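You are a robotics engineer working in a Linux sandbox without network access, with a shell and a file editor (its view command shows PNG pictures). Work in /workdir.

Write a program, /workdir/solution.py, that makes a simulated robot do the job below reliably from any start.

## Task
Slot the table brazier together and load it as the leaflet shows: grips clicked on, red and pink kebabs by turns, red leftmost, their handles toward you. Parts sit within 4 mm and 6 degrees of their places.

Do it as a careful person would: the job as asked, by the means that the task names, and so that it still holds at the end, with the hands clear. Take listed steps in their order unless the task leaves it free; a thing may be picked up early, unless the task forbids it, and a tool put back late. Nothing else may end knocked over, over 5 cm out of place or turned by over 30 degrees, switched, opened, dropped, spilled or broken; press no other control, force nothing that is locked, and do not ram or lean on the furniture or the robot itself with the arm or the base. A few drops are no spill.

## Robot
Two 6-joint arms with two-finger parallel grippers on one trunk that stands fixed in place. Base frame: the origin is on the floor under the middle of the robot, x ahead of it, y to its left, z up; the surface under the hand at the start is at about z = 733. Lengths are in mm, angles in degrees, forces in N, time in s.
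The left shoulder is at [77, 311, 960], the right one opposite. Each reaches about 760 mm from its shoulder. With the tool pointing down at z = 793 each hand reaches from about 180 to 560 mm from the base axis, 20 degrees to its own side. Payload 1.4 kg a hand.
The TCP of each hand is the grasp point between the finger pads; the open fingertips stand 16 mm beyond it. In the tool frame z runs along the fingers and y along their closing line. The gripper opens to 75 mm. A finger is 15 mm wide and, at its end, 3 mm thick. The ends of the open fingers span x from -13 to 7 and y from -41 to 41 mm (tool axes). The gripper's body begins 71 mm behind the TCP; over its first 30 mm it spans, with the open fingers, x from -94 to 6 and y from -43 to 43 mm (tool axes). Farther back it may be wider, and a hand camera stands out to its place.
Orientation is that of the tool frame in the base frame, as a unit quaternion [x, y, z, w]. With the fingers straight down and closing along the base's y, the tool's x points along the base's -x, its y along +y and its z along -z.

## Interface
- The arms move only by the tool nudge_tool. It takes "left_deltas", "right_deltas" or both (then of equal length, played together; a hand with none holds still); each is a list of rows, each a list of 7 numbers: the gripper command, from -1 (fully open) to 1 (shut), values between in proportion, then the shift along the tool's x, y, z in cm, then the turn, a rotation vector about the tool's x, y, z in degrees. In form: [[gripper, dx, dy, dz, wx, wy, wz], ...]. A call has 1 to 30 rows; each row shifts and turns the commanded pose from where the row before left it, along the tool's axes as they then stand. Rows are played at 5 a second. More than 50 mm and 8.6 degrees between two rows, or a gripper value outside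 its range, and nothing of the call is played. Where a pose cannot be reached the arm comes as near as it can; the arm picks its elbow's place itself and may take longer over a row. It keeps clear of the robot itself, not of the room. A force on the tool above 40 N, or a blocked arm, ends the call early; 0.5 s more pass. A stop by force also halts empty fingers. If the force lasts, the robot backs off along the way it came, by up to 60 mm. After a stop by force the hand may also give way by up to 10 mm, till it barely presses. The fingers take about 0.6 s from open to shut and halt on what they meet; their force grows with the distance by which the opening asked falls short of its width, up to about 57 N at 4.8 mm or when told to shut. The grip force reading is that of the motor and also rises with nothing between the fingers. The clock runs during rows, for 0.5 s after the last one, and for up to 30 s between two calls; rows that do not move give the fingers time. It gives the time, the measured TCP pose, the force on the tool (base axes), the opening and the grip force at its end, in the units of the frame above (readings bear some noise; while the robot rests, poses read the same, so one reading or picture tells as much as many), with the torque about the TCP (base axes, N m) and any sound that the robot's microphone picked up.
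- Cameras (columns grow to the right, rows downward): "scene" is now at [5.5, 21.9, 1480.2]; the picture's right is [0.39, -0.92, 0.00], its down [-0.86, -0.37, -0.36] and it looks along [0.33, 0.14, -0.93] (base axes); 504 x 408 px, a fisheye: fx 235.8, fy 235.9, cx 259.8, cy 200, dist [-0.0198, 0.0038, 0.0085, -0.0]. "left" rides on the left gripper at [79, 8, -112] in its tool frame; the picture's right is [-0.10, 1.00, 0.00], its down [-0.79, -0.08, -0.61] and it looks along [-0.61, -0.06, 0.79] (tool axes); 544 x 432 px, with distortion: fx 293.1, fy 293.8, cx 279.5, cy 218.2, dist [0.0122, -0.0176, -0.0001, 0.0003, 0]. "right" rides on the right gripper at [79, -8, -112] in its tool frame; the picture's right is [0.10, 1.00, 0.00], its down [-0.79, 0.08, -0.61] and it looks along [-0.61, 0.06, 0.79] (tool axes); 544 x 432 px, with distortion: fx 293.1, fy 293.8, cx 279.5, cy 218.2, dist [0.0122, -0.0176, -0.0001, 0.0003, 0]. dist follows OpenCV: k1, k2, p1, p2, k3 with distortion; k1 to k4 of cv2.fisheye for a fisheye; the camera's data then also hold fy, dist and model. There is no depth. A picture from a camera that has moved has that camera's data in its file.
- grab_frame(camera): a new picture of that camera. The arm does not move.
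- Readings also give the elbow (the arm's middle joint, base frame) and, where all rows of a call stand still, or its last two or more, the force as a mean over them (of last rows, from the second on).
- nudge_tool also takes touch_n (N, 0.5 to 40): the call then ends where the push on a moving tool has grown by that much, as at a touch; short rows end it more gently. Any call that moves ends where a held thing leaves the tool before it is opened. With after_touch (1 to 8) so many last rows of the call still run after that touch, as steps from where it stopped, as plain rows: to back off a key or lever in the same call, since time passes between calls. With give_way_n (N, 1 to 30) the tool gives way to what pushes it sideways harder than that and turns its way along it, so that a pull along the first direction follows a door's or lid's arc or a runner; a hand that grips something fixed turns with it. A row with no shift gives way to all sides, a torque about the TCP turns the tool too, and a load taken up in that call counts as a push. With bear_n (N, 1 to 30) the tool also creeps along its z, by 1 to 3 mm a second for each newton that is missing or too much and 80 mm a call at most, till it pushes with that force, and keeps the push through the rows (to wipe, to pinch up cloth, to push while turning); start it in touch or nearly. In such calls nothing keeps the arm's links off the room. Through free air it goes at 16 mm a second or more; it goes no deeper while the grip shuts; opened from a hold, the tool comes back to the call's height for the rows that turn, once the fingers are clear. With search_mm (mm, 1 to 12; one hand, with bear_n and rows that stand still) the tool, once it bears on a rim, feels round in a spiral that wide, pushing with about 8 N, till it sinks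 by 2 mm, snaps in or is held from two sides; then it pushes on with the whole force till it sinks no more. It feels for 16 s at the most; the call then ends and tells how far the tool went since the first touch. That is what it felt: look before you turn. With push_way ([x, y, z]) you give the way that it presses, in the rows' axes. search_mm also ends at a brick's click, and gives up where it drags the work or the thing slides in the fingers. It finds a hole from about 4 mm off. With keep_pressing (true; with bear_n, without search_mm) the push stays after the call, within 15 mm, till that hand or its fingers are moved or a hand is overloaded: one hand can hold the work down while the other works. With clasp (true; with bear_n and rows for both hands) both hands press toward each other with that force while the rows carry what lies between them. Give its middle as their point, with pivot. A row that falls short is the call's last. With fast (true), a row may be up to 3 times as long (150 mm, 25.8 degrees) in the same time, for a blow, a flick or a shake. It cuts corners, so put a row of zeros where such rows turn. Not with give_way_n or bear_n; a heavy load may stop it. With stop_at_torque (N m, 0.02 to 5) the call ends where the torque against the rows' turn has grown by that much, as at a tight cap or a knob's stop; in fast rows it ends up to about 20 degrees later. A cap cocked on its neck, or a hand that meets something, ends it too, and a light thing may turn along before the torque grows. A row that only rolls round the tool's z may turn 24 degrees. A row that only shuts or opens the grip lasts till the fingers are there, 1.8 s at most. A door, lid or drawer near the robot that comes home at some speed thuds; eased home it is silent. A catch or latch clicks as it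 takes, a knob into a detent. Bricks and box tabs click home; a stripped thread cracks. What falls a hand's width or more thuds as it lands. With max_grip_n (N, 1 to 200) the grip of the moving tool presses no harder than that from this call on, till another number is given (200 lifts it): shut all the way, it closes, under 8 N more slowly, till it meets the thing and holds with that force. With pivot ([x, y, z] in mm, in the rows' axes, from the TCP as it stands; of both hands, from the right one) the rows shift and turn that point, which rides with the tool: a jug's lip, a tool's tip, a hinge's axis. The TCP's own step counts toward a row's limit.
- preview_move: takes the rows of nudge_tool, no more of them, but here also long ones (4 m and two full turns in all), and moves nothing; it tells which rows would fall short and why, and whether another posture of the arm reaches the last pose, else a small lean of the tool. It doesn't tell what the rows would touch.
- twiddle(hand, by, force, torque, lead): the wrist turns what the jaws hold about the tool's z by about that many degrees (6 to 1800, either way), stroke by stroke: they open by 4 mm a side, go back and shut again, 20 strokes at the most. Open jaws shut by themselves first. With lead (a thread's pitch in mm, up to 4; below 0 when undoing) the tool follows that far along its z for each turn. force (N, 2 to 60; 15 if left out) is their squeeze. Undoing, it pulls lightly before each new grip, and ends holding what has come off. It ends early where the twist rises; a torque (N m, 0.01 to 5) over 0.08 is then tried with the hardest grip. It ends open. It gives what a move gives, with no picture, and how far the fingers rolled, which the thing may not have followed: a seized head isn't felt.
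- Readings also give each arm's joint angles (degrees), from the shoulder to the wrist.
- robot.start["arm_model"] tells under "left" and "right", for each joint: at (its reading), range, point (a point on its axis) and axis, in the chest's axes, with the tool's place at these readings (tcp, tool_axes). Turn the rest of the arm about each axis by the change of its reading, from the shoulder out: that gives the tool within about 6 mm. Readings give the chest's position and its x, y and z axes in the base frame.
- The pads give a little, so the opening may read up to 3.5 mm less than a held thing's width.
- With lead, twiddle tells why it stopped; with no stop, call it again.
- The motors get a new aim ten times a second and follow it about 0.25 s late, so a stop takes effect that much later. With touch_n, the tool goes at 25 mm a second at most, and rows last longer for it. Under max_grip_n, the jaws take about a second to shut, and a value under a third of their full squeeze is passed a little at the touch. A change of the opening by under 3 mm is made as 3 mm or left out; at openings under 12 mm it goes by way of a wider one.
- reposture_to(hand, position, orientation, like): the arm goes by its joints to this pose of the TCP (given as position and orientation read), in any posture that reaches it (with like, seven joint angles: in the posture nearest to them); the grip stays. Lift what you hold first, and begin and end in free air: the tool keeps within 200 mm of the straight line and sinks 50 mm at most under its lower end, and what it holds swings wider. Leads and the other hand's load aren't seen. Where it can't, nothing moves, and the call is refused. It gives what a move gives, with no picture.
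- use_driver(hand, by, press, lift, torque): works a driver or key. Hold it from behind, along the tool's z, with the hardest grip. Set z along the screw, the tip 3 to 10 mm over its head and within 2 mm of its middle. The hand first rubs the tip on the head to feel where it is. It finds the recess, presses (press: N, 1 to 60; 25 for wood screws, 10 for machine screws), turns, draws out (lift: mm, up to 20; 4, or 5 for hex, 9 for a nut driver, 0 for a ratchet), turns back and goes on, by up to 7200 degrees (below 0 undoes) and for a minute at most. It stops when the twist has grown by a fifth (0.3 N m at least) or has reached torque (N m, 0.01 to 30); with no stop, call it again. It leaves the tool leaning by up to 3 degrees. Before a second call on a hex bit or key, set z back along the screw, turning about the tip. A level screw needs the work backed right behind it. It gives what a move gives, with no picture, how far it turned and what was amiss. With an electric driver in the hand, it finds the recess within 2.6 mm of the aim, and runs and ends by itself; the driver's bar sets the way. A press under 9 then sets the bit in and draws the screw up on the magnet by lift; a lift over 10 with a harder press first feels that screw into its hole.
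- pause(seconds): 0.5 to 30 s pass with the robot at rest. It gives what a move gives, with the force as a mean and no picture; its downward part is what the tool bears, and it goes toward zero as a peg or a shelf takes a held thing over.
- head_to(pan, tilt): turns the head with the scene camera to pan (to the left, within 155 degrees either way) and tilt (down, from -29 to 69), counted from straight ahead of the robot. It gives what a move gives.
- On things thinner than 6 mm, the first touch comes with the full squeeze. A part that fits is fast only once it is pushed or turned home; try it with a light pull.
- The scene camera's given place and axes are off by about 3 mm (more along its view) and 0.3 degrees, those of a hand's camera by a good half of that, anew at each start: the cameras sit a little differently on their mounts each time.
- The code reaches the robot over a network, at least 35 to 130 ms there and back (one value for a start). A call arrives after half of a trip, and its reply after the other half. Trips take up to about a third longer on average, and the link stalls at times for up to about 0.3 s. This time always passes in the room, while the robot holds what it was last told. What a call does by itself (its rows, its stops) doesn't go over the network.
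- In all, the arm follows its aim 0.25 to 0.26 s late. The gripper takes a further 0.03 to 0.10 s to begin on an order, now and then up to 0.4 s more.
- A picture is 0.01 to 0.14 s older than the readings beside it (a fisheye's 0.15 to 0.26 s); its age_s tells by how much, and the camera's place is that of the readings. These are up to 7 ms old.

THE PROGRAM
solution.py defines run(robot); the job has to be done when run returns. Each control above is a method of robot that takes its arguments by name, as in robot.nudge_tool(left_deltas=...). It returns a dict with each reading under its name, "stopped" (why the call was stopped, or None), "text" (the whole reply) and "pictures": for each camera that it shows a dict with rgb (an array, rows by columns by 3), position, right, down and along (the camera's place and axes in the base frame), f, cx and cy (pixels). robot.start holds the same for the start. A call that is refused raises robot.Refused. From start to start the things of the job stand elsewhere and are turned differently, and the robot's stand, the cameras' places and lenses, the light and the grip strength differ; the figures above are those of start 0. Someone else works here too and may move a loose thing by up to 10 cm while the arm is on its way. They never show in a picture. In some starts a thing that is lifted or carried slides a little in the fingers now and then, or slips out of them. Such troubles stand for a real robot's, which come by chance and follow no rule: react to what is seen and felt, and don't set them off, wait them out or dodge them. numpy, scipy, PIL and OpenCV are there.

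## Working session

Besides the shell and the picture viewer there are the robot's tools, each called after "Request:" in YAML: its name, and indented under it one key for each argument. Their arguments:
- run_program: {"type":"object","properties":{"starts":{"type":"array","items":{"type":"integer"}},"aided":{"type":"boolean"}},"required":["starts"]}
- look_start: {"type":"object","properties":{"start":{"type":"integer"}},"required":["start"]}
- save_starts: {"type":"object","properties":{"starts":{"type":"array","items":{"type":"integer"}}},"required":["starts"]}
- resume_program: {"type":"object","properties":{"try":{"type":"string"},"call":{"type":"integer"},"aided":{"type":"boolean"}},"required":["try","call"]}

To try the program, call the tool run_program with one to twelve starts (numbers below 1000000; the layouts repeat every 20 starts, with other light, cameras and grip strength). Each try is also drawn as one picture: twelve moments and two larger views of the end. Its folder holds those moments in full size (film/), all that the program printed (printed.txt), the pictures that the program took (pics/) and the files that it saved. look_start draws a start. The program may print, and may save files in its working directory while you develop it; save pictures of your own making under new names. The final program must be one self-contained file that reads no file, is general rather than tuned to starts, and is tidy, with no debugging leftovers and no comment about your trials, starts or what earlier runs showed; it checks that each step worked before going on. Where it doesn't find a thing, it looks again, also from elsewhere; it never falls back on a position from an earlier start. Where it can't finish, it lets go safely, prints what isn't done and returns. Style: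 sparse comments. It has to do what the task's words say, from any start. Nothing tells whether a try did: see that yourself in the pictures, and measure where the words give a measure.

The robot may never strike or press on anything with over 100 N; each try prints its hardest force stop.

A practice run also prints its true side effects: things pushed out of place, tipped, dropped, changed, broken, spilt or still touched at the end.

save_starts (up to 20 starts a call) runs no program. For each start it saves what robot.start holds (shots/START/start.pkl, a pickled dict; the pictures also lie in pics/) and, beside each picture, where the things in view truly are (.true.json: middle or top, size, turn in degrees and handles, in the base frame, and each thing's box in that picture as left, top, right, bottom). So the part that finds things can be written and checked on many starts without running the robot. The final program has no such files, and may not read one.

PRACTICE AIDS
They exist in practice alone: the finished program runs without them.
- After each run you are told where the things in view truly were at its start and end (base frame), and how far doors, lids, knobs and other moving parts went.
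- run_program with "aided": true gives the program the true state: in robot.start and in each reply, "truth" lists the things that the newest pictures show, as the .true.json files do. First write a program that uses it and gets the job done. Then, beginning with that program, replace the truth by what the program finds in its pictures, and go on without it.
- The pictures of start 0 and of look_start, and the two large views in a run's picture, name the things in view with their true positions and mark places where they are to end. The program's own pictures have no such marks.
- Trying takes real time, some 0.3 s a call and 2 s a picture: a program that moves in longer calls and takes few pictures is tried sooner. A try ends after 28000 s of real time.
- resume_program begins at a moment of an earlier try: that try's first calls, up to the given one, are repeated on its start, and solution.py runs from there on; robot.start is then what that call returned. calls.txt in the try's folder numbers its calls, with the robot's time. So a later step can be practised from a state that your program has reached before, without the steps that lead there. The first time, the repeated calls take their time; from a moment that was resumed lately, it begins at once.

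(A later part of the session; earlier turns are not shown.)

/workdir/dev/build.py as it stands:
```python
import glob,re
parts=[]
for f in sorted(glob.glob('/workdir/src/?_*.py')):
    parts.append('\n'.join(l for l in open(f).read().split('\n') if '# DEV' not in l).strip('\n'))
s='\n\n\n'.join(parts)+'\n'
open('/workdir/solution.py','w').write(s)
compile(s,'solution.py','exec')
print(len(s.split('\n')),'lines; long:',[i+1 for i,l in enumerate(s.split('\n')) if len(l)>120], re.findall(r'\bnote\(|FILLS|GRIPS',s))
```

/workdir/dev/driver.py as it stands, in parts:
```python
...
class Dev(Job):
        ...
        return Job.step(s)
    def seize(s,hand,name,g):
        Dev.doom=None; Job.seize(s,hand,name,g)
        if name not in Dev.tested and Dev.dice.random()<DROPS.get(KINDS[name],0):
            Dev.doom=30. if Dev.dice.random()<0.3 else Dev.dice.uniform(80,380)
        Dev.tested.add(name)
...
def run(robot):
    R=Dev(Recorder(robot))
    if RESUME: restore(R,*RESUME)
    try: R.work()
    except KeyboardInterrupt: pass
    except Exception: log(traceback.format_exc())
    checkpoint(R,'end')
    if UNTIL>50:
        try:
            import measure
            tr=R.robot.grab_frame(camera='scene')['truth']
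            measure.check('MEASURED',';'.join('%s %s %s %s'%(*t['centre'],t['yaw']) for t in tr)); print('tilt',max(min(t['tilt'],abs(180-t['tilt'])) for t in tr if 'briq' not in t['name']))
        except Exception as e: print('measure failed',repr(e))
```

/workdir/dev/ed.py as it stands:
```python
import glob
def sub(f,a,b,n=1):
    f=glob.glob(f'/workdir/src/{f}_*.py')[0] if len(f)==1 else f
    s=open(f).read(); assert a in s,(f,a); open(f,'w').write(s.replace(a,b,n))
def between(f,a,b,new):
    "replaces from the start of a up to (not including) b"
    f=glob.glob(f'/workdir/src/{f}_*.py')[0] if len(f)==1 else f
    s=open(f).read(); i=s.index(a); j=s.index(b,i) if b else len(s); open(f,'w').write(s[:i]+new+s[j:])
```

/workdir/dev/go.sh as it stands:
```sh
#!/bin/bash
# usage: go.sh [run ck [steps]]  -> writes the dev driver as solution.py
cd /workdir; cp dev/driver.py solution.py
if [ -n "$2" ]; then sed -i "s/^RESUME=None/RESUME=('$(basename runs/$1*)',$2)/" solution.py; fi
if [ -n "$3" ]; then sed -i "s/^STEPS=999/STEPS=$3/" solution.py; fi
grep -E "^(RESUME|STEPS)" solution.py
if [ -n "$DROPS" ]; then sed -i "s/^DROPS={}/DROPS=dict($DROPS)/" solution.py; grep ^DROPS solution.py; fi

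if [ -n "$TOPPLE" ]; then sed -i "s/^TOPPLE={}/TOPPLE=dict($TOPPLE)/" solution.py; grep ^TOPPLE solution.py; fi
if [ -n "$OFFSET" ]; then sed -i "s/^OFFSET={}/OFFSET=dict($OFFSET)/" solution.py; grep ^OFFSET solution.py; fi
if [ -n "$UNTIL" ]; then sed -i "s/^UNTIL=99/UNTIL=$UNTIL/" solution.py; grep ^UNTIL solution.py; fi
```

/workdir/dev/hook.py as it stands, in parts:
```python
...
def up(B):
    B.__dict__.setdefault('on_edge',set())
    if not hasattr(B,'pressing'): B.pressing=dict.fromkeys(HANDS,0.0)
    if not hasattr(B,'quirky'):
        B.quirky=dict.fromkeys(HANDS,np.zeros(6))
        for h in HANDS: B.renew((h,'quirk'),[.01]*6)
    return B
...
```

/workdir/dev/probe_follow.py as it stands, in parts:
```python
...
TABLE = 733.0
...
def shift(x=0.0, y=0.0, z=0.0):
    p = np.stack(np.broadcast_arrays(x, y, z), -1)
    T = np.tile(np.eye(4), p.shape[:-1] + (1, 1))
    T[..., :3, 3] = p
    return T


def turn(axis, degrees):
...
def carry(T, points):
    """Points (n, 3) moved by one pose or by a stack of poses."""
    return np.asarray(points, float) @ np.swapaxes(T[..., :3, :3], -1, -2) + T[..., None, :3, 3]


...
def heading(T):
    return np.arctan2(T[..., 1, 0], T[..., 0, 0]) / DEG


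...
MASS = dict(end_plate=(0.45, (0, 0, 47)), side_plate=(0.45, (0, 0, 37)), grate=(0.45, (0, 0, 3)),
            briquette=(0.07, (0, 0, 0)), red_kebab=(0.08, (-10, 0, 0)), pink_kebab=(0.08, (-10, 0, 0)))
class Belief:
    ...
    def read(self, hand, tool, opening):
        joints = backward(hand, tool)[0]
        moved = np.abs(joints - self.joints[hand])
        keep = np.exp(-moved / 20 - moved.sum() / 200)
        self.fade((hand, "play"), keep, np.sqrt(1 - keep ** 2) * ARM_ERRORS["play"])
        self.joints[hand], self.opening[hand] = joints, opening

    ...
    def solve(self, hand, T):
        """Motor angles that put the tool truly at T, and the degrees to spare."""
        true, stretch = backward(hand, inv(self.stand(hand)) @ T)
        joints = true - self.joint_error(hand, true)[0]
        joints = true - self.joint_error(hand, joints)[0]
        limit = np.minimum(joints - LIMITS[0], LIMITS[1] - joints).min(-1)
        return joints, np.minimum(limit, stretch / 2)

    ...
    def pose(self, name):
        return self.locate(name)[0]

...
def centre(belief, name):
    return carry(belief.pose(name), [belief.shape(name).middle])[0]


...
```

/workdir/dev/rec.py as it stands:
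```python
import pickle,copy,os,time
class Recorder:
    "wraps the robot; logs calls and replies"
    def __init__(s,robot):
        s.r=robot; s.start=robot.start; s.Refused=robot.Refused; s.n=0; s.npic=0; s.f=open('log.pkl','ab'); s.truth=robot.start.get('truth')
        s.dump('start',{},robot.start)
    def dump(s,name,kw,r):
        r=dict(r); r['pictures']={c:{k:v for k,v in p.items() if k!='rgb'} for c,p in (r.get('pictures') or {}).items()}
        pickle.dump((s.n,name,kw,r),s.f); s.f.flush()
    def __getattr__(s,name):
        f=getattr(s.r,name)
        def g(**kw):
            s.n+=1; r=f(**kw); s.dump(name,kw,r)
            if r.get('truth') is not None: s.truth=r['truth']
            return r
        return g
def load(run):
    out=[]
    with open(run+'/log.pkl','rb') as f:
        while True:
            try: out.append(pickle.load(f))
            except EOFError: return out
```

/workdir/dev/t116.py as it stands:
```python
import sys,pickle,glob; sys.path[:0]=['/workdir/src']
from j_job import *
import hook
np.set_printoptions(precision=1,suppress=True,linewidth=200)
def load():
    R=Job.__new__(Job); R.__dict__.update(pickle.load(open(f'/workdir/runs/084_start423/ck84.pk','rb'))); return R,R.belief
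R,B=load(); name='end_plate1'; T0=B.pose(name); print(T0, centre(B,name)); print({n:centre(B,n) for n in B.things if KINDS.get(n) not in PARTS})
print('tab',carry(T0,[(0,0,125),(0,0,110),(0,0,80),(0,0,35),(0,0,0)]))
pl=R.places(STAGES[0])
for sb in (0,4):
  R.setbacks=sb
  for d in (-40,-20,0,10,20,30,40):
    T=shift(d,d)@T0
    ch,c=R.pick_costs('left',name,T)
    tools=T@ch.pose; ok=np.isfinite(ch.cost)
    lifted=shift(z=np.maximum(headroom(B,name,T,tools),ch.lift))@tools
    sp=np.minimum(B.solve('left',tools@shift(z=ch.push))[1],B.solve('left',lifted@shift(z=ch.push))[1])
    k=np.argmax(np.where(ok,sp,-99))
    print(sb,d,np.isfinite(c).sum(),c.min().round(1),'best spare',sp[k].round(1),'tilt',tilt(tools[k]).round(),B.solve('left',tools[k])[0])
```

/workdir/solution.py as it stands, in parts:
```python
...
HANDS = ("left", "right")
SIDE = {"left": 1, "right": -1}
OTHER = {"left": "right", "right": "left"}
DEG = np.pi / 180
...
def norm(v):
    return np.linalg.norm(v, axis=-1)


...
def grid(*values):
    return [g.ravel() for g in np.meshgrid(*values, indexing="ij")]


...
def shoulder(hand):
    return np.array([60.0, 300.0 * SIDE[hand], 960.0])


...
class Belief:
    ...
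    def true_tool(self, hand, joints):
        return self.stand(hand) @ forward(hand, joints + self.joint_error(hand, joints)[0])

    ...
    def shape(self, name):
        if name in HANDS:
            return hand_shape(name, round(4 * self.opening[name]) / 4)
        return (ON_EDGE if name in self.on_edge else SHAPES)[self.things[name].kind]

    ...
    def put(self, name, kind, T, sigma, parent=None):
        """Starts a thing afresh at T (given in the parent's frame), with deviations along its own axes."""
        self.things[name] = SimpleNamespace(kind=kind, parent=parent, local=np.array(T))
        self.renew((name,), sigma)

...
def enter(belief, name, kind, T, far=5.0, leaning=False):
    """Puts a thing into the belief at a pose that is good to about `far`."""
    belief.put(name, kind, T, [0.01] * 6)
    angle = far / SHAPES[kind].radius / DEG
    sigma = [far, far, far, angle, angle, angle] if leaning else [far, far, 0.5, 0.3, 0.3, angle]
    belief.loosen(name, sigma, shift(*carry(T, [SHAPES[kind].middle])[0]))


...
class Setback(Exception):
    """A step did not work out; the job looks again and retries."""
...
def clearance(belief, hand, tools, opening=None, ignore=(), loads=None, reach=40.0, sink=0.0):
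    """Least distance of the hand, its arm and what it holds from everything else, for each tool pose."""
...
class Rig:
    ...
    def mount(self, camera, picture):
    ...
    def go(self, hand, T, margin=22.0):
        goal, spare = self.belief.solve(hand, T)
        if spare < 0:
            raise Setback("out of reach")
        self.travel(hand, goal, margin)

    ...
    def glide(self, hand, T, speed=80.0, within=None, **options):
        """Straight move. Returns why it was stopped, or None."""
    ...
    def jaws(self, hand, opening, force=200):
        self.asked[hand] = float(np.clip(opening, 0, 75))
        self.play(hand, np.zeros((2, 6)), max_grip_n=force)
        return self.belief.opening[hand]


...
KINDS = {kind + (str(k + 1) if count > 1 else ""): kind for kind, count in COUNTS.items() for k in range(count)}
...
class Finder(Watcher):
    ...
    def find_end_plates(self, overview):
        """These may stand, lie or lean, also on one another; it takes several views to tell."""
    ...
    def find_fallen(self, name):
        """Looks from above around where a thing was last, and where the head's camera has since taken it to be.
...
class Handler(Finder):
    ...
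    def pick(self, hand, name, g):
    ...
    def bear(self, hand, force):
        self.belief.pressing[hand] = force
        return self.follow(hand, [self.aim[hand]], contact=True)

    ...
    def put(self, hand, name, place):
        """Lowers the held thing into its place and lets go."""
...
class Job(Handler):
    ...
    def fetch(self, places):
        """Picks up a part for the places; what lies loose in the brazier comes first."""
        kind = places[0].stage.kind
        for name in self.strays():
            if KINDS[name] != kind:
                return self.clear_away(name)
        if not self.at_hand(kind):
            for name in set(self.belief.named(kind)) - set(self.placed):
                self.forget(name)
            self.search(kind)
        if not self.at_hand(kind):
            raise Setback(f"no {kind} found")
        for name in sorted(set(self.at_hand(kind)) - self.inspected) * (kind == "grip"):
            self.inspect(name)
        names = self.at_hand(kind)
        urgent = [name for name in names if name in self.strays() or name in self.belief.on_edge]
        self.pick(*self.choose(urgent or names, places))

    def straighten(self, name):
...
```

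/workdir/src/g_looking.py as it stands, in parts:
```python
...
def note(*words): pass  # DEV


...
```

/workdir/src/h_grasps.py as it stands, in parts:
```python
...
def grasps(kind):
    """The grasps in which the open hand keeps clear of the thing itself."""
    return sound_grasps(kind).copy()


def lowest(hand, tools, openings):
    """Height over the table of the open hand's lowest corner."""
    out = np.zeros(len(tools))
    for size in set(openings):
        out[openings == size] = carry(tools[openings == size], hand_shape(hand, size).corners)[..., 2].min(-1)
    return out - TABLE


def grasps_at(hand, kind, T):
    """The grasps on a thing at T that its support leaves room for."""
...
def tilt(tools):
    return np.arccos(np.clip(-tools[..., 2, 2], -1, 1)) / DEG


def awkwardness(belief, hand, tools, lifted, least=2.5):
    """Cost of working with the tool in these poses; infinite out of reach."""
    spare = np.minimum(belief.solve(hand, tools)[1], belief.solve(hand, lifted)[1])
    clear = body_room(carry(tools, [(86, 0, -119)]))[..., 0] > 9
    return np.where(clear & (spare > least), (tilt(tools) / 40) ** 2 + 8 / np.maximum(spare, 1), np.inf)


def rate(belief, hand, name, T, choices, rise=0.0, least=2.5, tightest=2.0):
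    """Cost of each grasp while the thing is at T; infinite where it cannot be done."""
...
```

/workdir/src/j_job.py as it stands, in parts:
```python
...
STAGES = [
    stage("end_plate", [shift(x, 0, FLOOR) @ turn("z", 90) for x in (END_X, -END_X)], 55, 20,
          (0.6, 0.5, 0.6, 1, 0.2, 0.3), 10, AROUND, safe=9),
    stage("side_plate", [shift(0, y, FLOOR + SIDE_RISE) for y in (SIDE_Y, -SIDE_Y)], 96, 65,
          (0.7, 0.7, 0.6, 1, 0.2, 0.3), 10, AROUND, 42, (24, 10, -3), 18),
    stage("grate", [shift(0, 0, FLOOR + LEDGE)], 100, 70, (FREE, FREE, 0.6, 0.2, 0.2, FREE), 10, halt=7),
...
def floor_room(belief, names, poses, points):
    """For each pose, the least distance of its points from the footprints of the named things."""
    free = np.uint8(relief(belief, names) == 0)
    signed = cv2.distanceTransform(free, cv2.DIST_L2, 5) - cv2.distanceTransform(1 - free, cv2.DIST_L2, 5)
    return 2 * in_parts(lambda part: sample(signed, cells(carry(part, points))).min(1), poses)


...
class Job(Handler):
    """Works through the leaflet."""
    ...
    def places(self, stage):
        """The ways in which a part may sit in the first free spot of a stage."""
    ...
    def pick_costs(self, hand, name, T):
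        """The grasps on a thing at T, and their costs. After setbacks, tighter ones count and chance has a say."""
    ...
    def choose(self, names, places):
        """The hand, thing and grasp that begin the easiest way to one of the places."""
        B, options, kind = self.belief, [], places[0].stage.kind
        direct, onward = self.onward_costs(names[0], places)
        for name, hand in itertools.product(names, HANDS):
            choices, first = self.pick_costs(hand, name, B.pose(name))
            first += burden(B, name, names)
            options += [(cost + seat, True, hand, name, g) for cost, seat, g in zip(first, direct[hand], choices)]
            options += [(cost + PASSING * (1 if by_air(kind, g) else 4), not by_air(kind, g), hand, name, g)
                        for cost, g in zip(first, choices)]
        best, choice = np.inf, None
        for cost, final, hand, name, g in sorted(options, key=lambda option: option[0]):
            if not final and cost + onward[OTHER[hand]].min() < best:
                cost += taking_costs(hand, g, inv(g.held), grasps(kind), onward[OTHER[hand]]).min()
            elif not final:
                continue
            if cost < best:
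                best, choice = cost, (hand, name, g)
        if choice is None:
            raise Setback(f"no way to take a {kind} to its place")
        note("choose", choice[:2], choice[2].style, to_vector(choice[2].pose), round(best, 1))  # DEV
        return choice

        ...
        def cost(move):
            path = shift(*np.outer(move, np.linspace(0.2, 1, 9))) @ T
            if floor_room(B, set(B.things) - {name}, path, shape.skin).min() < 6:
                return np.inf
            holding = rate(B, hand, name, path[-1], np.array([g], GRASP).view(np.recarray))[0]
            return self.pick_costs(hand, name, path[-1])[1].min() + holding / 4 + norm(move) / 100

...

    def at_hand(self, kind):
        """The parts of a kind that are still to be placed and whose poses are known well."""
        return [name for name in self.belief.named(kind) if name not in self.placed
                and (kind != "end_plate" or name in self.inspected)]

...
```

```bash
cd /workdir/dev; sed -n '/Corners of the finger/,$p' ../src/b_shapes.py; cat > t119.py <<'EOF'
exec(open('t116.py').read().split("R,B=load()")[0])
R,B=load(); name='end_plate1'; T0=B.pose(name); c0=centre(B,name); R.setbacks=1
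T=shift(771,457,c0[2])@turn('z',177)@shift(*-c0)@T0; B.things[name].local=T
raw=grasps('end_plate'); ch=grasps_at('left','end_plate',T); k=np.flatnonzero(ch.style=='haul')
r=rate(B,'left',name,T,ch)
print(TABLE,carry(T,[(0,0,z) for z in (95,104,115,125)]))
for i in k:
    t=T@raw.pose[i]
    if t[2,2]<0: print(i,t[:3,2],t[:3,0],lowest('left',t[None],np.array([46.])),ch.cost[i],B.solve('left',t)[1].round(),B.solve('left',shift(z=40)@t)[1].round(),r[i])
EOF
python3 t119.py
```

```text
# Corners of the finger on the +y side, with its pad at y = 0.
FINGER_OUTER = np.array([[6.4, 2.2, 16], [6.2, 6.9, -9.7], [7.3, 18.5, -41.5], [7.8, 22.1, -51.7]])
FINGER_BACK = np.array([[-5.2, 0, 15.8], [-17.6, 0, 1.6], [-33.4, 1.2, -14.5]])


@functools.lru_cache(maxsize=200)
def hand_shape(hand, opening):
    s = Shape()
    for a in (1, -1):
        def moved(points):
            return (np.array(points, float) + (0, opening / 2, 0)) * (1, a, 1)
        s.solid(moved([(x, y, z) for z, thick, back in ((16, 3, -5.5), (-10, 6.5, -33))
                       for x in (6.5, back) for y in (0, thick)]), DARK)
        s.solid(moved([(x, y, z) for z, thick, back in ((-10, 6.5, -33), (-53, 23, -80))
                       for x in (6.5, back) for y in (0, thick)]), DARK)
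        s.solid(moved(list(itertools.product((-94, 6.5), (-35 if a == SIDE[hand] else 2, 23), (-70, -53)))), DARK)
        for p, q in zip(FINGER_OUTER, FINGER_OUTER[1:]):
            s.line(*moved([p, q]), ((1, 0, 0), (0, a, 0.2)), DARK)
        for p, q in zip(FINGER_BACK, FINGER_BACK[1:]):
            s.line(*moved([p, q]), ((0, -a, 0), (-0.7, 0, 0.7)), DARK)
    s.block((-94, 10), (-43, 43), (-82, -68), DARK)
    s.block((-94, -73), (-20, 20), (-103, -82), DARK)
    s.solid([(x, y, z) for x, y in circle(31, 8, -44) for z in (-195, -82)], DARK)
    s.body = len(s.solids)
    s.block((73, 99), (8 * SIDE[hand] - 13, 8 * SIDE[hand] + 13), (-132, -106), DARK)
    s.block((-15, 73), (-8, 8), (-145, -125), DARK)
    return s.finish(10)
733.0 [[739.3 451.8 738.5]
 [730.6 450.3 737.1]
 [719.9 448.6 735.3]
 [710.1 447.  733.7]]
115 [-0.6 -0.1 -0.8] [ 0.7  0.1 -0.7] [-2.5] inf -138.0 -138.0 inf
116 [-0.5 -0.1 -0.9] [ 0.8  0.1 -0.5] [-1.9] 200.79867037382536 -118.0 -119.0 inf
117 [-0.4 -0.1 -0.9] [ 0.9  0.2 -0.4] [-1.1] 200.5642932655396 -96.0 -98.0 inf
118 [-0.2 -0.  -1. ] [ 1.   0.2 -0.2] [-0.2] 200.34406517746783 -74.0 -76.0 inf
119 [-0.  0. -1.] [ 1.   0.2 -0. ] [0.9] 200.12315913109487 -56.0 -56.0 inf
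120 [ 0.2  0.  -1. ] [1.  0.2 0.2] [0.1] 200.2748566726116 -56.0 -56.0 inf
121 [ 0.3  0.1 -0.9] [0.9 0.2 0.3] [-0.7] 200.4570033229518 -55.0 -56.0 inf
122 [ 0.5  0.1 -0.9] [0.9 0.1 0.5] [-1.3] 200.64565947233237 -56.0 -56.0 inf
123 [ 0.6  0.1 -0.8] [0.8 0.1 0.6] [-4.3] inf -56.0 -56.0 inf
124 [ 0.7  0.1 -0.7] [0.6 0.1 0.8] [-24.] inf -56.0 -56.0 inf
125 [ 0.8  0.1 -0.5] [0.5 0.1 0.9] [-42.9] inf -56.0 -56.0 inf
126 [ 0.8  0.1 -0.5] [-0.5 -0.1 -0.9] [-19.9] inf 24.0 26.0 inf
127 [ 0.7  0.1 -0.7] [-0.6 -0.1 -0.8] [-2.9] inf 10.0 10.0 inf
128 [ 0.6  0.1 -0.8] [-0.8 -0.1 -0.6] [-2.5] inf -9.0 -9.0 inf
129 [ 0.5  0.1 -0.9] [-0.9 -0.1 -0.5] [-1.8] 200.75722319932945 -29.0 -31.0 inf
130 [ 0.3  0.1 -0.9] [-0.9 -0.2 -0.3] [-1.] 200.52646910533895 -51.0 -53.0 inf
131 [ 0.2  0.  -1. ] [-1.  -0.2 -0.2] [-0.] 200.3070833836233 -73.0 -75.0 inf
```

```bash
cd /workdir; cp bak/src_ctx26b/h_grasps.py bak/src_ctx26b/j_job.py src/
cd dev; python3 - <<'EOF'
from ed import *
sub('j','''        self.pick(*self.choose(urgent or names, places))
''','''        choice = self.choose(urgent or names, places)
        if choice:
            self.pick(*choice)
        elif kind != "end_plate" or not any(map(self.draw_near, names)):
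            raise Setback(f"no way to take the {kind} to its place")
''')
sub('j','''        if choice is None:
            raise Setback(f"no way to take a {kind} to its place")
''','')
sub('j','''begin the easiest way to one of the places."""''','''begin the easiest way to one of the places, or None."""''')
sub('j','''    def at_hand(self, kind):
''','''    def draw_near(self, name):
        """Presses the shut fingertips on a plate that lies out of reach and draws it to where it can be picked up.
        Returns whether there was a way to."""
        B, T, middle = self.belief, self.belief.pose(name), centre(self.belief, name)
        hand = min(HANDS, key=lambda hand: norm(middle - shoulder(hand)))
        x, y, _ = middle - shoulder(hand)
        if np.hypot(x, y) < 620 or middle[2] > TABLE + 14:
            return False
        lean, roll = grid((45, 52, 59), (60, 90, -60, -90))
        tools = shift(*middle) @ turn("z", np.arctan2(y, x) / DEG) @ turn("y", 180 - lean) @ turn("z", roll)
        tools, options = tools @ shift(z=-16), []
        for move in np.column_stack(grid((-25, -50, -75, -100), -SIDE[hand] * np.arange(0, 161, 40))):
            path = shift(*np.outer(move, np.linspace(0, 1, 8)))[:, None]
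            if floor_room(B, set(B.things) - {name}, path[2:, 0] @ T, B.shape(name).skin).min() > 6:
                room = clearance(B, hand, path @ tools, 0, [name, OTHER[hand]], sink=20).min(0)
                costs = awkwardness(B, hand, path @ tools, shift(z=50) @ path @ tools).max(0) + norm(move) / 100
                costs += np.where(room > 10, self.pick_costs(hand, name, path[-1, 0] @ T)[1].min(), np.inf)
                options.append((costs.min(), tools[costs.argmin()], shift(*move)))
        cost, tool, move = min(options, key=lambda option: option[0], default=(np.inf, None, None))
        if not np.isfinite(cost):
            return False
        self.park(OTHER[hand])
        self.jaws(hand, 1)
        self.go(hand, shift(z=50) @ tool)
        self.glide(hand, tool, 40, contact=True)
        self.bear(hand, 8)
        self.glide(hand, move @ B.true_tool(hand, self.aim[hand]), 40, contact=True)
        self.bear(hand, 0.0)
        enter(B, name, KINDS[name], move @ T, 10)
        self.glide(hand, shift(z=60) @ B.pose(hand))
        note("drawn", move[:2, 3], cost)  # DEV
        self.fallen[name] = T
        self.find_fallen(name)
        return True

    def at_hand(self, kind):
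''')
EOF
cat > t118.py <<'EOF'
exec(open('t116.py').read().split("R,B=load()")[0])
import time
R,B=load(); name='end_plate1'; T0=B.pose(name); c0=centre(B,name)
for a in (177,150,205):
 for d in (-40,-20,0,20,40):
    R,B=load(); R.setbacks=1; pl=R.places(STAGES[0])
    T=shift(771+d,457,c0[2])@turn('z',a)@shift(*-c0)@T0
    B.things[name].local=T
    if R.choose([name],pl): print(a,d,'direct'); continue
    def park(*_):
        f=sys._getframe(1).f_locals; B.things[name].local=f['move']@T
        print(a,d,f['move'][:2,3],f['cost'].round(1),tilt(f['tool']).round(),bool(R.choose([name],pl)),round(time.time()-t,1)); raise Setback('ok')
    R.park=park; t=time.time()
    try: print(a,d,R.draw_near(name))
    except Setback as e: pass
EOF
python3 t118.py
cd ..; UNTIL=2 bash dev/go.sh; python3 - <<'EOF'
s=open('/workdir/solution.py').read()
s=s.replace("    def seize(s,","""    def find_end_plates(s,overview):
        if 'end_plate2' not in s.placed:
            place=s.places(STAGES[0])[0]; s.belief.put('end_plate2','end_plate',place.pose,[0.6]*6,'base'); s.placed['end_plate2']=place
        return Job.find_end_plates(s,overview)
    def seize(s,""",1)
open('/workdir/solution.py','w').write(s); open('/workdir/dev/driver_far.py','w').write(s)
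EOF
```

```text
RESUME=None
STEPS=999
UNTIL=2Traceback (most recent call last):
  File "/workdir/dev/t118.py", line 9, in <module>
    if R.choose([name],pl): print(a,d,'direct'); continue
       ~~~~~~~~^^^^^^^^^^^
  File "/workdir/src/j_job.py", line 248, in choose
    note("choose", choice[:2], choice[2].style, to_vector(choice[2].pose), round(best, 1))  # DEV
                   ~~~~~~^^^^
TypeError: 'NoneType' object is not subscriptable
```

Request:
resume_program:
  try: "107_start383"
  call: 169

```text
start 383: the program ran to its end; ended at 446 s after 24 calls; force stops 0; side effects: none; picture: runs/108_start383/film.png
truly, at the start (base frame, mm): brazier base middle [513.0, 92.0, 747.0], turned -85.0 degrees; brazier end plate middle [550.0, 430.0, 801.0], turned -90.0 degrees; notched side plate middle [440.0, 430.0, 776.0], turned -90.0 degrees; brazier end plate middle [753.0, 436.0, 744.0], turned 102.0 degrees; notched side plate middle [495.0, 430.0, 776.0], turned -90.0 degrees; coal grate middle [336.0, 510.0, 749.0], turned -81.0 degrees; charcoal briquette middle [292.0, 153.0, 749.0], turned -103.0 degrees; charcoal briquette middle [337.0, -21.0, 749.0], turned 74.0 degrees; lamb cube kebab middle [525.0, -166.0, 751.0], turned -92.0 degrees; minced kebab middle [522.0, -260.0, 751.0], turned -92.0 degrees; lamb cube kebab middle [524.0, -213.0, 751.0], turned -92.0 degrees; minced kebab middle [518.0, -401.0, 751.0], turned -92.0 degrees; lamb cube kebab middle [519.0, -354.0, 751.0], turned -92.0 degrees; minced kebab middle [521.0, -307.0, 751.0], turned -92.0 degrees; wooden carrying grip middle [293.0, -122.0, 739.0], turned -77.0 degrees; wooden carrying grip middle [299.0, -209.0, 739.0], turned 103.0 degrees
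truly, at the end (base frame, mm): brazier base middle [492.0, 72.0, 747.0], turned -79.0 degrees; brazier end plate middle [467.0, 191.0, 804.0], turned -169.0 degrees; notched side plate middle [440.0, 430.0, 776.0], turned -90.0 degrees; brazier end plate middle [768.0, 454.0, 744.0], turned 99.0 degrees; notched side plate middle [495.0, 430.0, 776.0], turned -90.0 degrees; coal grate middle [336.0, 510.0, 749.0], turned -81.0 degrees; charcoal briquette middle [292.0, 153.0, 749.0], turned -103.0 degrees; charcoal briquette middle [337.0, -21.0, 749.0], turned 74.0 degrees; lamb cube kebab middle [525.0, -166.0, 751.0], turned -92.0 degrees; minced kebab middle [522.0, -260.0, 751.0], turned -92.0 degrees; lamb cube kebab middle [524.0, -213.0, 751.0], turned -92.0 degrees; minced kebab middle [518.0, -401.0, 751.0], turned -92.0 degrees; lamb cube kebab middle [519.0, -354.0, 751.0], turned -92.0 degrees; minced kebab middle [521.0, -307.0, 751.0], turned -92.0 degrees; wooden carrying grip middle [293.0, -122.0, 739.0], turned -77.0 degrees; wooden carrying grip middle [299.0, -209.0, 739.0], turned 103.0 degrees
setback: 'right'
setback: 'right'
setback: 'right'
setback: 'right'
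setback: 'right'
setback: 'right'
setback: 'right'
setback: 'right'
not done: grate, side_plate1, side_plate2, red_kebab1, red_kebab2, red_kebab3, pink_kebab1, pink_kebab2, pink_kebab3, briquette1, briquette2, grip1, grip2, end_plate1, end_plate2
```

```bash
cd /workdir; cp bak/solution_ctx26b.py solution.py; d=$(ls -d runs/*_start383 | tail -1); echo $d; cut -c1-220 $d/dev.log | tail -60
```

```text
runs/108_start383
KeyError: 'right'

    fills grate:0.96 red_kebab1:0.45 red_kebab2:0.45 red_kebab3:0.46 pink_kebab1:0.77 pink_kebab2:0.71 pink_kebab3:0.70 briquette1:0.69 briquette2:0.61 grip1:0.51 grip2:0.54
    Traceback (most recent call last):
  File "/workdir/src/j_job.py", line 581, in work
    self.recover(setback)
    ~~~~~~~~~~~~^^^^^^^^^
  File "/workdir/src/j_job.py", line 527, in recover
    self.search()
    ~~~~~~~~~~~^^
  File "/workdir/src/g_looking.py", line 278, in search
    self.calibrate(hand)
    ~~~~~~~~~~~~~~^^^^^^
  File "/workdir/src/g_looking.py", line 121, in calibrate
    if self.aim_camera(hand, targets, names, H, (330, 400) if wary else (230, 340), 80 if wary else 45):
       ~~~~~~~~~~~~~~~^^^^^^^^^^^^^^^^^^^^^^^^^^^^^^^^^^^^^^^^^^^^^^^^^^^^^^^^^^^^^^^^^^^^^^^^^^^^^^^^^
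  File "/workdir/src/g_looking.py", line 104, in aim_camera
    costs.append(doubt_after(B, self.lens[hand], names, H, root) + 0.25 * effort(hand, here, candidate))
                                ~~~~~~~~~^^^^^^
KeyError: 'right'

    fills grate:0.96 red_kebab1:0.45 red_kebab2:0.46 red_kebab3:0.44 pink_kebab1:0.74 pink_kebab2:0.73 pink_kebab3:0.72 briquette1:0.70 briquette2:0.62 grip1:0.61 grip2:0.54
    Traceback (most recent call last):
  File "/workdir/src/j_job.py", line 581, in work
    self.recover(setback)
    ~~~~~~~~~~~~^^^^^^^^^
  File "/workdir/src/j_job.py", line 527, in recover
    self.search()
    ~~~~~~~~~~~^^
  File "/workdir/src/g_looking.py", line 278, in search
    self.calibrate(hand)
    ~~~~~~~~~~~~~~^^^^^^
  File "/workdir/src/g_looking.py", line 121, in calibrate
    if self.aim_camera(hand, targets, names, H, (330, 400) if wary else (230, 340), 80 if wary else 45):
       ~~~~~~~~~~~~~~~^^^^^^^^^^^^^^^^^^^^^^^^^^^^^^^^^^^^^^^^^^^^^^^^^^^^^^^^^^^^^^^^^^^^^^^^^^^^^^^^^
  File "/workdir/src/g_looking.py", line 104, in aim_camera
    costs.append(doubt_after(B, self.lens[hand], names, H, root) + 0.25 * effort(hand, here, candidate))
                                ~~~~~~~~~^^^^^^
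KeyError: 'right'

    fills grate:0.96 red_kebab1:0.44 red_kebab2:0.45 red_kebab3:0.42 pink_kebab1:0.74 pink_kebab2:0.72 pink_kebab3:0.68 briquette1:0.67 briquette2:0.66 grip1:0.60 grip2:0.55
    Traceback (most recent call last):
  File "/workdir/src/j_job.py", line 581, in work
    self.recover(setback)
    ~~~~~~~~~~~~^^^^^^^^^
  File "/workdir/src/j_job.py", line 527, in recover
    self.search()
    ~~~~~~~~~~~^^
  File "/workdir/src/g_looking.py", line 278, in search
    self.calibrate(hand)
    ~~~~~~~~~~~~~~^^^^^^
  File "/workdir/src/g_looking.py", line 121, in calibrate
    if self.aim_camera(hand, targets, names, H, (330, 400) if wary else (230, 340), 80 if wary else 45):
       ~~~~~~~~~~~~~~~^^^^^^^^^^^^^^^^^^^^^^^^^^^^^^^^^^^^^^^^^^^^^^^^^^^^^^^^^^^^^^^^^^^^^^^^^^^^^^^^^
  File "/workdir/src/g_looking.py", line 104, in aim_camera
    costs.append(doubt_after(B, self.lens[hand], names, H, root) + 0.25 * effort(hand, here, candidate))
                                ~~~~~~~~~^^^^^^
KeyError: 'right'

CHECKPOINT 24 end t=245 M291
```

```bash
cd /workdir/dev; python3 - <<'EOF'
from ed import *
sub('j','''        note("choose", choice[:2],''','''        choice and note("choose", choice[:2],''')
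s=open('driver_far.py').read()
s=s.replace("    if RESUME: restore","    for h in HANDS: R.mount(h,R.robot.grab_frame(camera=h)['pictures'][h])\n    if RESUME: restore")
open('driver_far.py','w').write(s)
EOF
python3 t118.py; cp driver_far.py ../solution.py
```

```text
177 -40 [ -25. -120.] 9.8 45.0 True 1.3
177 -20 [ -50. -120.] 9.8 45.0 True 1.5
177 0 [ -75. -120.] 12.5 52.0 True 2.0
177 20 False
177 40 False
150 -40 direct
150 -20 direct
150 0 [-50.   0.] 11.1 52.0 True 1.6
150 20 [-50. -80.] 13.0 59.0 True 1.6
150 40 False
205 -40 direct
205 -20 direct
205 0 [-25. -80.] 11.9 52.0 True 1.5
205 20 [-50. -80.] 12.5 59.0 True 1.7
205 40 False
```

Request:
resume_program:
  try: "107_start383"
  call: 169

```text
start 383: the program ran to its end; ended at 727 s after 130 calls; force stops 0; side effects: none; picture: runs/109_start383/film.png
truly, at the start (base frame, mm): brazier base middle [513.0, 92.0, 747.0], turned -85.0 degrees; brazier end plate middle [550.0, 430.0, 801.0], turned -90.0 degrees; notched side plate middle [440.0, 430.0, 776.0], turned -90.0 degrees; brazier end plate middle [753.0, 436.0, 744.0], turned 102.0 degrees; notched side plate middle [495.0, 430.0, 776.0], turned -90.0 degrees; coal grate middle [336.0, 510.0, 749.0], turned -81.0 degrees; charcoal briquette middle [292.0, 153.0, 749.0], turned -103.0 degrees; charcoal briquette middle [337.0, -21.0, 749.0], turned 74.0 degrees; lamb cube kebab middle [525.0, -166.0, 751.0], turned -92.0 degrees; minced kebab middle [522.0, -260.0, 751.0], turned -92.0 degrees; lamb cube kebab middle [524.0, -213.0, 751.0], turned -92.0 degrees; minced kebab middle [518.0, -401.0, 751.0], turned -92.0 degrees; lamb cube kebab middle [519.0, -354.0, 751.0], turned -92.0 degrees; minced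 kebab middle [521.0, -307.0, 751.0], turned -92.0 degrees; wooden carrying grip middle [293.0, -122.0, 739.0], turned -77.0 degrees; wooden carrying grip middle [299.0, -209.0, 739.0], turned 103.0 degrees
truly, at the end (base frame, mm): brazier base middle [492.0, 72.0, 747.0], turned -79.0 degrees; brazier end plate middle [467.0, 192.0, 804.0], turned -169.0 degrees; notched side plate middle [440.0, 430.0, 776.0], turned -90.0 degrees; brazier end plate middle [515.0, -47.0, 804.0], turned -169.0 degrees; notched side plate middle [495.0, 430.0, 776.0], turned -90.0 degrees; coal grate middle [336.0, 510.0, 749.0], turned -81.0 degrees; charcoal briquette middle [292.0, 153.0, 749.0], turned -103.0 degrees; charcoal briquette middle [330.0, -17.0, 749.0], turned 67.0 degrees; lamb cube kebab middle [525.0, -166.0, 751.0], turned -92.0 degrees; minced kebab middle [522.0, -260.0, 751.0], turned -92.0 degrees; lamb cube kebab middle [524.0, -213.0, 751.0], turned -92.0 degrees; minced kebab middle [518.0, -401.0, 751.0], turned -92.0 degrees; lamb cube kebab middle [519.0, -354.0, 751.0], turned -92.0 degrees; minced kebab middle [521.0, -307.0, 751.0], turned -92.0 degrees; wooden carrying grip middle [293.0, -128.0, 739.0], turned -79.0 degrees; wooden carrying grip middle [296.0, -216.0, 739.0], turned 103.0 degrees
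setback: end_plate1 has slipped out of the fingers
```

```bash
cd /workdir; cp bak/solution_ctx26b.py solution.py; d=$(ls -d runs/*_start383 | tail -1); echo $d; cut -c1-200 $d/dev.log | tail -60
```

```text
runs/109_start383
    self.travel(hand, goal, margin)
    ~~~~~~~~~~~^^^^^^^^^^^^^^^^^^^^
  File "/workdir/src/f_motion.py", line 257, in travel
    if self.follow(hand, path, 150 if self.belief.held(hand) else 220):
       ~~~~~~~~~~~^^^^^^^^^^^^^^^^^^^^^^^^^^^^^^^^^^^^^^^^^^^^^^^^^^^^
  File "/workdir/src/i_handling.py", line 57, in follow
    stopped = super().follow(hand, path, *args, **options)
  File "/workdir/src/f_motion.py", line 221, in follow
    stopped = self.play(hand, commands, **options)
  File "solution.py", line 56, in play
    return Job.play(s,hand,commands,**o)
           ~~~~~~~~^^^^^^^^^^^^^^^^^^^^^
  File "/workdir/src/i_handling.py", line 49, in play
    raise Setback(f"{name} has slipped out of the fingers")
f_motion.Setback: end_plate1 has slipped out of the fingers

    fills grate:0.96 red_kebab1:0.47 red_kebab2:0.44 red_kebab3:0.39 pink_kebab1:0.72 pink_kebab2:0.70 pink_kebab3:0.73 briquette1:0.71 briquette2:0.26 grip1:-0.34 grip2:-0.71
    doubt {'right'} 0.7 0.7 False 0.25 [-0.  -0.   0.   0.1  0.1 -0. ]
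    doubt {'right'} 0.7 0.7 False 1.0 [-0.2 -0.1  0.   0.1  0.2 -0.1]
  [80] R E2:28/94/0.3 Q2:21/14/0.6 B:16/95/1.5 S2:21/78/0.9
  [82] R G:82/90/2.8 E2:30/95/1.2 Q2:18/16/0.2 Q1:16/99/0.2
  [84] R G:77/88/1.0 E2:19/86/1.0 Q2:17/17/0.3 Q1:15/100/0.2
    fallen end_plate1 [346.7 -40.7 929.1] 3 [398.  52. 750.  59.  72.  84.] 0.26 [403.  36. 759.  68.  70.  87.] 0.26 [397.  42. 749.  24.  18. 102.] 0.30 [401.  47. 755.  52.  68.  80.] 0.23
  [87] L T:19/94/1.4 p3:20/89/0.5 p1:19/81/0.2 p2:19/80/0.2
  [90] R E2:31/94/0.9 B:18/100/0.3 Q2:18/14/0.3 p3:16/98/0.8
    fallen end_plate1 [346.7 -40.7 929.1] 5 [ 296. -105.  766.   98.   -5.   -5.] 0.63 [399.  38. 758.  67.  75.  83.] 0.28 [403.  32. 740.  14.  14. 102.] 0.31 [389.  72. 759.  58.  78.  73.] 0.30
    on edge set()
CHECKPOINT 90 E2 clock 652  t=214 M336
    choose ('left', 'end_plate1') skew [   0.    21.5   28.6   -0.   103.2 -147.4] 11.9
    doubt {'left'} 0.71 0.71 False 0.25 [ 0.1 -0.  -0.1 -0.1  0.   0. ]
    doubt {'left'} 0.71 0.81 True 1.0 [ 0.3 -0.1 -0.2  0.3 -0.4  0.4]
  [94] L Q2:18/53/2.1 p2:12/95/0.2 r3:11/92/1.5 E1*:37/87/1.9
    at grasp [-0.1  0.5  3.4]
    closed 4.6 53.9 [-0.9 -3.7 -0.7  1.1 -0.7  0. ]
  [100] L Q2:21/45/2.6 p2:15/95/1.1 B:11/100/1.4 E1*:37/93/1.5
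    in hand 4.6 [ 1.5 -0.6  0.9  1.4  0.1  0.1] 
CHECKPOINT 100 E2 clock 683  t=233 M336
    put end_plate1 left ('end_plate', 1) [inf inf]
    doubt {'left'} 0.68 0.67 False 0.25 [ 0.1  0.   0.  -0.  -0.  -0. ]
    doubt {'left'} 0.68 0.68 False 1.0 [ 0.2  0.1  0.1 -0.2  0.   0.1]
  [102] L E2:27/88/1.1 Q2:13/24/0.2 E1*:38/92/0.7
  [105] R B:21/100/1.0 E2:13/88/0.3 G:10/99/0.5 E1*:43/92/1.0
  [107] R B:22/96/3.5 E2:13/87/0.9 G:8/94/1.2 E1*:49/89/2.1
    taking [-0.1  0.1 -0.2]
    closed 2.8 54.4 [ 0.8 -0.  -0.9  0.   0.3  0.2]
  [115] R B:22/99/2.0 E2:13/90/0.9 S1:27/83/1.0 E1*:39/96/0.6
CHECKPOINT 115 E2 clock 707  t=254 M336
    put end_plate1 right ('end_plate', 1) [inf 0.9]
  [117] R T:9/95/0.9 r2:9/87/0.5 E1*:39/89/0.3 B*:10/100/1.4
    blind [-0.4 -0.5 28.4  0.1 -0.   0.2]
  [120] R T:9/88/0.9 r2:10/77/1.0 E1*:39/95/0.3 B*:11/100/0.7
  [121] L E1*:32/92/0.8 B*:7/92/2.2
    mouth [-0.   0.2 28.2  0.1 -0.2  0.3] [0.4 0.2 0.4 0.1 0.2 0.1]
    dip (0, 0) [-0.5 -0.3  9.3 -0.1  0.2 -0.1] [-0.2 -0.2 -0.7]
  [126] R T:10/91/0.9 r2:11/89/0.3 E1*:37/89/0.6 B*:13/100/0.6
    down [-0.5 -0.2 -2.   0.1 -0.  -0. ] [-0.7 -0.6  0.6]
  [130] L p1:12/90/0.4 p2:11/85/0.1 T:7/95/0.3 E1*:34/87/1.7
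    placed [-0.3  0.  -1.  -0.3 -0.  -0.1]
CHECKPOINT 130 E1 clock 727  t=275 M336
CHECKPOINT 130 end t=275 M336
```

```bash
cd /workdir; grep -n -B6 -A14 "drawn" runs/109_start383/dev.log | cut -c1-170; python3 dev/build.py; cp solution.py bak/solution_ctx26c.py; diff bak/solution_ctx26b.py solution.py
```

```text
17-  [38] L S2:40/93/1.2
18-  [40] L B:14/90/1.8
19-    end plates {'end_plate1': np.float64(0.49598973758325715)}
20-CHECKPOINT 40 E2 clock 499  t=79 M305
21-    press 8 [765.1 446.8 761.5  86.1 106.6  53.7] [ 1.3 -0.1  1.9] [5.5, 0.9, 1.1]
22-    press 0.0 [704.4 370.5 746.3  88.2 109.1  52.2] [-6.8  4.6 -7.8] [6.0, 1.9, 3.0]
23:    drawn [-50. -80.] 11.77119859768813
24-  [52] L B:16/94/1.1 E2:24/72/0.9
25-  [54] L B:9/92/0.7
26-  [56] L S2:22/95/0.6
27-    fallen end_plate1 [723.4 368.4 743.2] 3 [784. 378. 753.  81. -69. -58.] 0.10 [798. 448. 754.  89. -50. -44.] 0.56 [718. 398. 739.  47.  83.  97.] 0.41 [795. 451. 7
28-  [58] L 
29-  [60] L 
30-    fallen end_plate1 [773.4 448.4 743.2] 5 [784. 378. 753.  81. -69. -58.] 0.12 [798. 447. 752.  88. -50. -44.] 0.60 [718. 398. 739.  48.  83.  97.] 0.42 [798. 447. 7
31-    on edge set()
32-CHECKPOINT 60 E2 clock 564  t=137 M321
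33-    choose ('left', 'end_plate1') skew [ -9.8  23.5  42.8 -18.8 135.1 -70.3] 17.9
34-  [63] L E1*:57/74/1.4
35-    at grasp [1.3 0.6 3.2]
36-    closed 9.2 53.9 [ 1.  -2.2 -5.1  0.8  0.1  0.3]
37-  [69] L E1*:52/90/2.0
3022 lines; long: [] []
2663c2663
<         """The hand, thing and grasp that begin the easiest way to one of the places."""
---
>         """The hand, thing and grasp that begin the easiest way to one of the places, or None."""
2680,2681d2679
<         if choice is None:
<             raise Setback(f"no way to take a {kind} to its place")
2774a2773,2806
>     def draw_near(self, name):
>         """Presses the shut fingertips on a plate that lies out of reach and draws it to where it can be picked up.
>         Returns whether there was a way to."""
>         B, T, middle = self.belief, self.belief.pose(name), centre(self.belief, name)
>         hand = min(HANDS, key=lambda hand: norm(middle - shoulder(hand)))
>         x, y, _ = middle - shoulder(hand)
>         if np.hypot(x, y) < 620 or middle[2] > TABLE + 14:
>             return False
>         lean, roll = grid((45, 52, 59), (60, 90, -60, -90))
>         tools = shift(*middle) @ turn("z", np.arctan2(y, x) / DEG) @ turn("y", 180 - lean) @ turn("z", roll)
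>         tools, options = tools @ shift(z=-16), []
>         for move in np.column_stack(grid((-25, -50, -75, -100), -SIDE[hand] * np.arange(0, 161, 40))):
>             path = shift(*np.outer(move, np.linspace(0, 1, 8)))[:, None]
>             if floor_room(B, set(B.things) - {name}, path[2:, 0] @ T, B.shape(name).skin).min() > 6:
>                 room = clearance(B, hand, path @ tools, 0, [name, OTHER[hand]], sink=20).min(0)
>                 costs = awkwardness(B, hand, path @ tools, shift(z=50) @ path @ tools).max(0) + norm(move) / 100
>                 costs += np.where(room > 10, self.pick_costs(hand, name, path[-1, 0] @ T)[1].min(), np.inf)
>                 options.append((costs.min(), tools[costs.argmin()], shift(*move)))
>         cost, tool, move = min(options, key=lambda option: option[0], default=(np.inf, None, None))
>         if not np.isfinite(cost):
>             return False
>         self.park(OTHER[hand])
>         self.jaws(hand, 1)
>         self.go(hand, shift(z=50) @ tool)
>         self.glide(hand, tool, 40, contact=True)
>         self.bear(hand, 8)
>         self.glide(hand, move @ B.true_tool(hand, self.aim[hand]), 40, contact=True)
>         self.bear(hand, 0.0)
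>         enter(B, name, KINDS[name], move @ T, 10)
>         self.glide(hand, shift(z=60) @ B.pose(hand))
>         self.fallen[name] = T
>         self.find_fallen(name)
>         return True
> 
2796c2828,2832
<         self.pick(*self.choose(urgent or names, places))
---
>         choice = self.choose(urgent or names, places)
>         if choice:
>             self.pick(*choice)
>         elif kind != "end_plate" or not any(map(self.draw_near, names)):
>             raise Setback(f"no way to take the {kind} to its place")
```

```bash
cd /workdir/dev; cat > t120.py <<'EOF'
exec(open('t116.py').read().split("def load")[0])
for ck in (40,60):
    R=Job.__new__(Job); R.__dict__.update(pickle.load(open(f'/workdir/runs/109_start383/ck{ck}.pk','rb'))); B=R.belief
    T=B.pose('end_plate1'); print(ck,centre(B,'end_plate1'),heading(T),carry(T,[(0,0,0),(0,0,35),(0,0,125)]).tolist())
print(MASS)
EOF
python3 t120.py; cd ..; ls runs/109_start383/pics/*.png | xargs -n1 basename | tr '\n' ' '; sed -n 37,45p runs/109_start383/dev.log | cut -c1-150
```

```text
40 [773.4 448.4 743.2] -80.98643991615559 [[834.2958871475334, 457.9917841211961, 753.4298893917021], [800.1901796969361, 452.5927558762719, 747.7157653726789], [712.4897891096857, 438.70954038932393, 733.0223036094764]]
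60 [745.  415.2 743. ] -59.39250319203748 [[798.2476152856062, 446.6839384199661, 751.9403164688017], [768.4331849220351, 429.0491360120866, 746.9289807056725], [691.767506844281, 383.70250124896774, 734.0426887433402]]
{'end_plate': (0.45, (0, 0, 47)), 'side_plate': (0.45, (0, 0, 37)), 'grate': (0.45, (0, 0, 3)), 'briquette': (0.07, (0, 0, 0)), 'red_kebab': (0.08, (-10, 0, 0)), 'pink_kebab': (0.08, (-10, 0, 0))}
206_left.png 207_right.png 209_scene.png 211_right.png 213_right.png 215_right.png 218_right.png 220_right.png 222_right.png 225_left.png 227_left.png 230_left.png 232_left.png 234_left.png 236_left.png 242_left.png 244_left.png 246_left.png 248_left.png 261_left.png 263_left.png 265_left.png 268_left.png 270_left.png 273_left.png 280_left.png 287_scene.png 291_right.png 293_right.png 295_right.png 299_left.png 302_right.png 306_left.png 313_left.png 315_left.png 318_right.png 320_right.png 328_right.png 330_right.png 334_right.png 335_left.png 340_right.png 344_left.png   [69] L E1*:52/90/2.0
    in hand 4.4 [ 2.2 -0.1  4.5  1.2  1.2  0.2] 
CHECKPOINT 69 E2 clock 589  t=152 M321
    put end_plate1 left ('end_plate', 1) [inf inf]
    Traceback (most recent call last):
  File "/workdir/src/j_job.py", line 583, in work
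    if self.step():
       ~~~~~~~~~^^
  File "solution.py", line 18, in step
```

View /workdir/runs/109_start383/film.png

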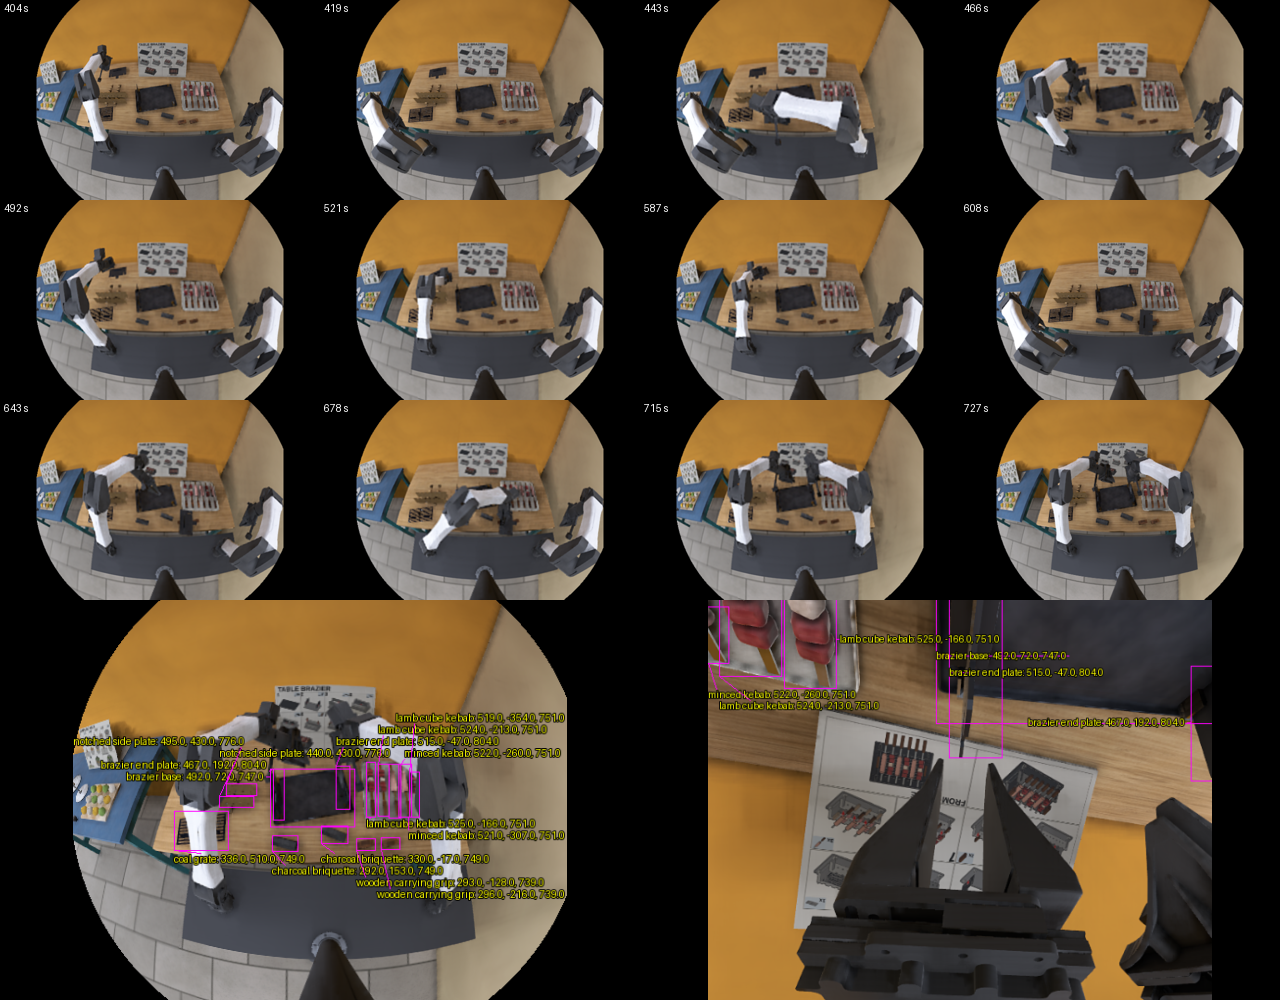

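```bash
cd /workdir/dev; python3 - <<'EOF'
from ed import *
sub('j','''        self.bear(hand, 8)
''','''        self.bear(hand, 13)
''')
sub('j','''        self.find_fallen(name)
        return True
''','''        self.find_fallen(name)
        if name in B.things and norm(centre(B, name) - middle) < 12:
            raise Setback(f"{name} did not come along")
        return True
''')
EOF
cd ..; UNTIL=2 bash dev/go.sh 109 40; grep -n "def restore" -A14 dev/hook.py; sed -n '1,3p;207,211p' runs/109_start383/calls.txt
```

```text
RESUME=('109_start383',40)
STEPS=999
UNTIL=2
48:def restore(R,run,n):
49-    R.__dict__.update(pickle.load(open(f'/workdir/runs/{run}/ck{n}.pk','rb'))); R.robot.n=n; up(R.belief); R.take(R.robot.start)
50-    for p in R.placed.values(): p.__dict__.setdefault('on','base')
51-    R.__dict__.setdefault("centred",False)
52-    R.missed=[m for m in R.missed if len(m)==3]
53-def state(R,h):
54-    r=R.reply; return f"lag{R.lag(h)} F{np.array(r[h+'_wrist_force'])} w{r[h+'_grip_width']} gf{r[h+'_gripper_force']} {r['stopped'] or ''}"
55-def snap(B,name):
56-    T=B.pose(name); p=T[:3,3]
57-    W=shift(p[0],p[1],0)@turn('z',heading(T))@turn('x',99.0); W[2,3]+=TABLE-carry(W,B.shape(name).corners)[:,2].min()
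58-    B.put(name,'end_plate',W,[.2]*6); B.loosen(name,[1.5,1.5,0,0,0,1],shift(*carry(W,[(0,0,62)])[0]))
59-def upgrade(R):
60-    B=R.belief
61-    up(B)
62-def up(B):
1 3.1 s nudge_tool
2 6.2 s nudge_tool
3 7.6 s head_to
207 496.7 s grab_frame
208 499.4 s nudge_tool
209 499.5 s grab_frame
210 511.4 s nudge_tool
211 513.9 s nudge_tool
```

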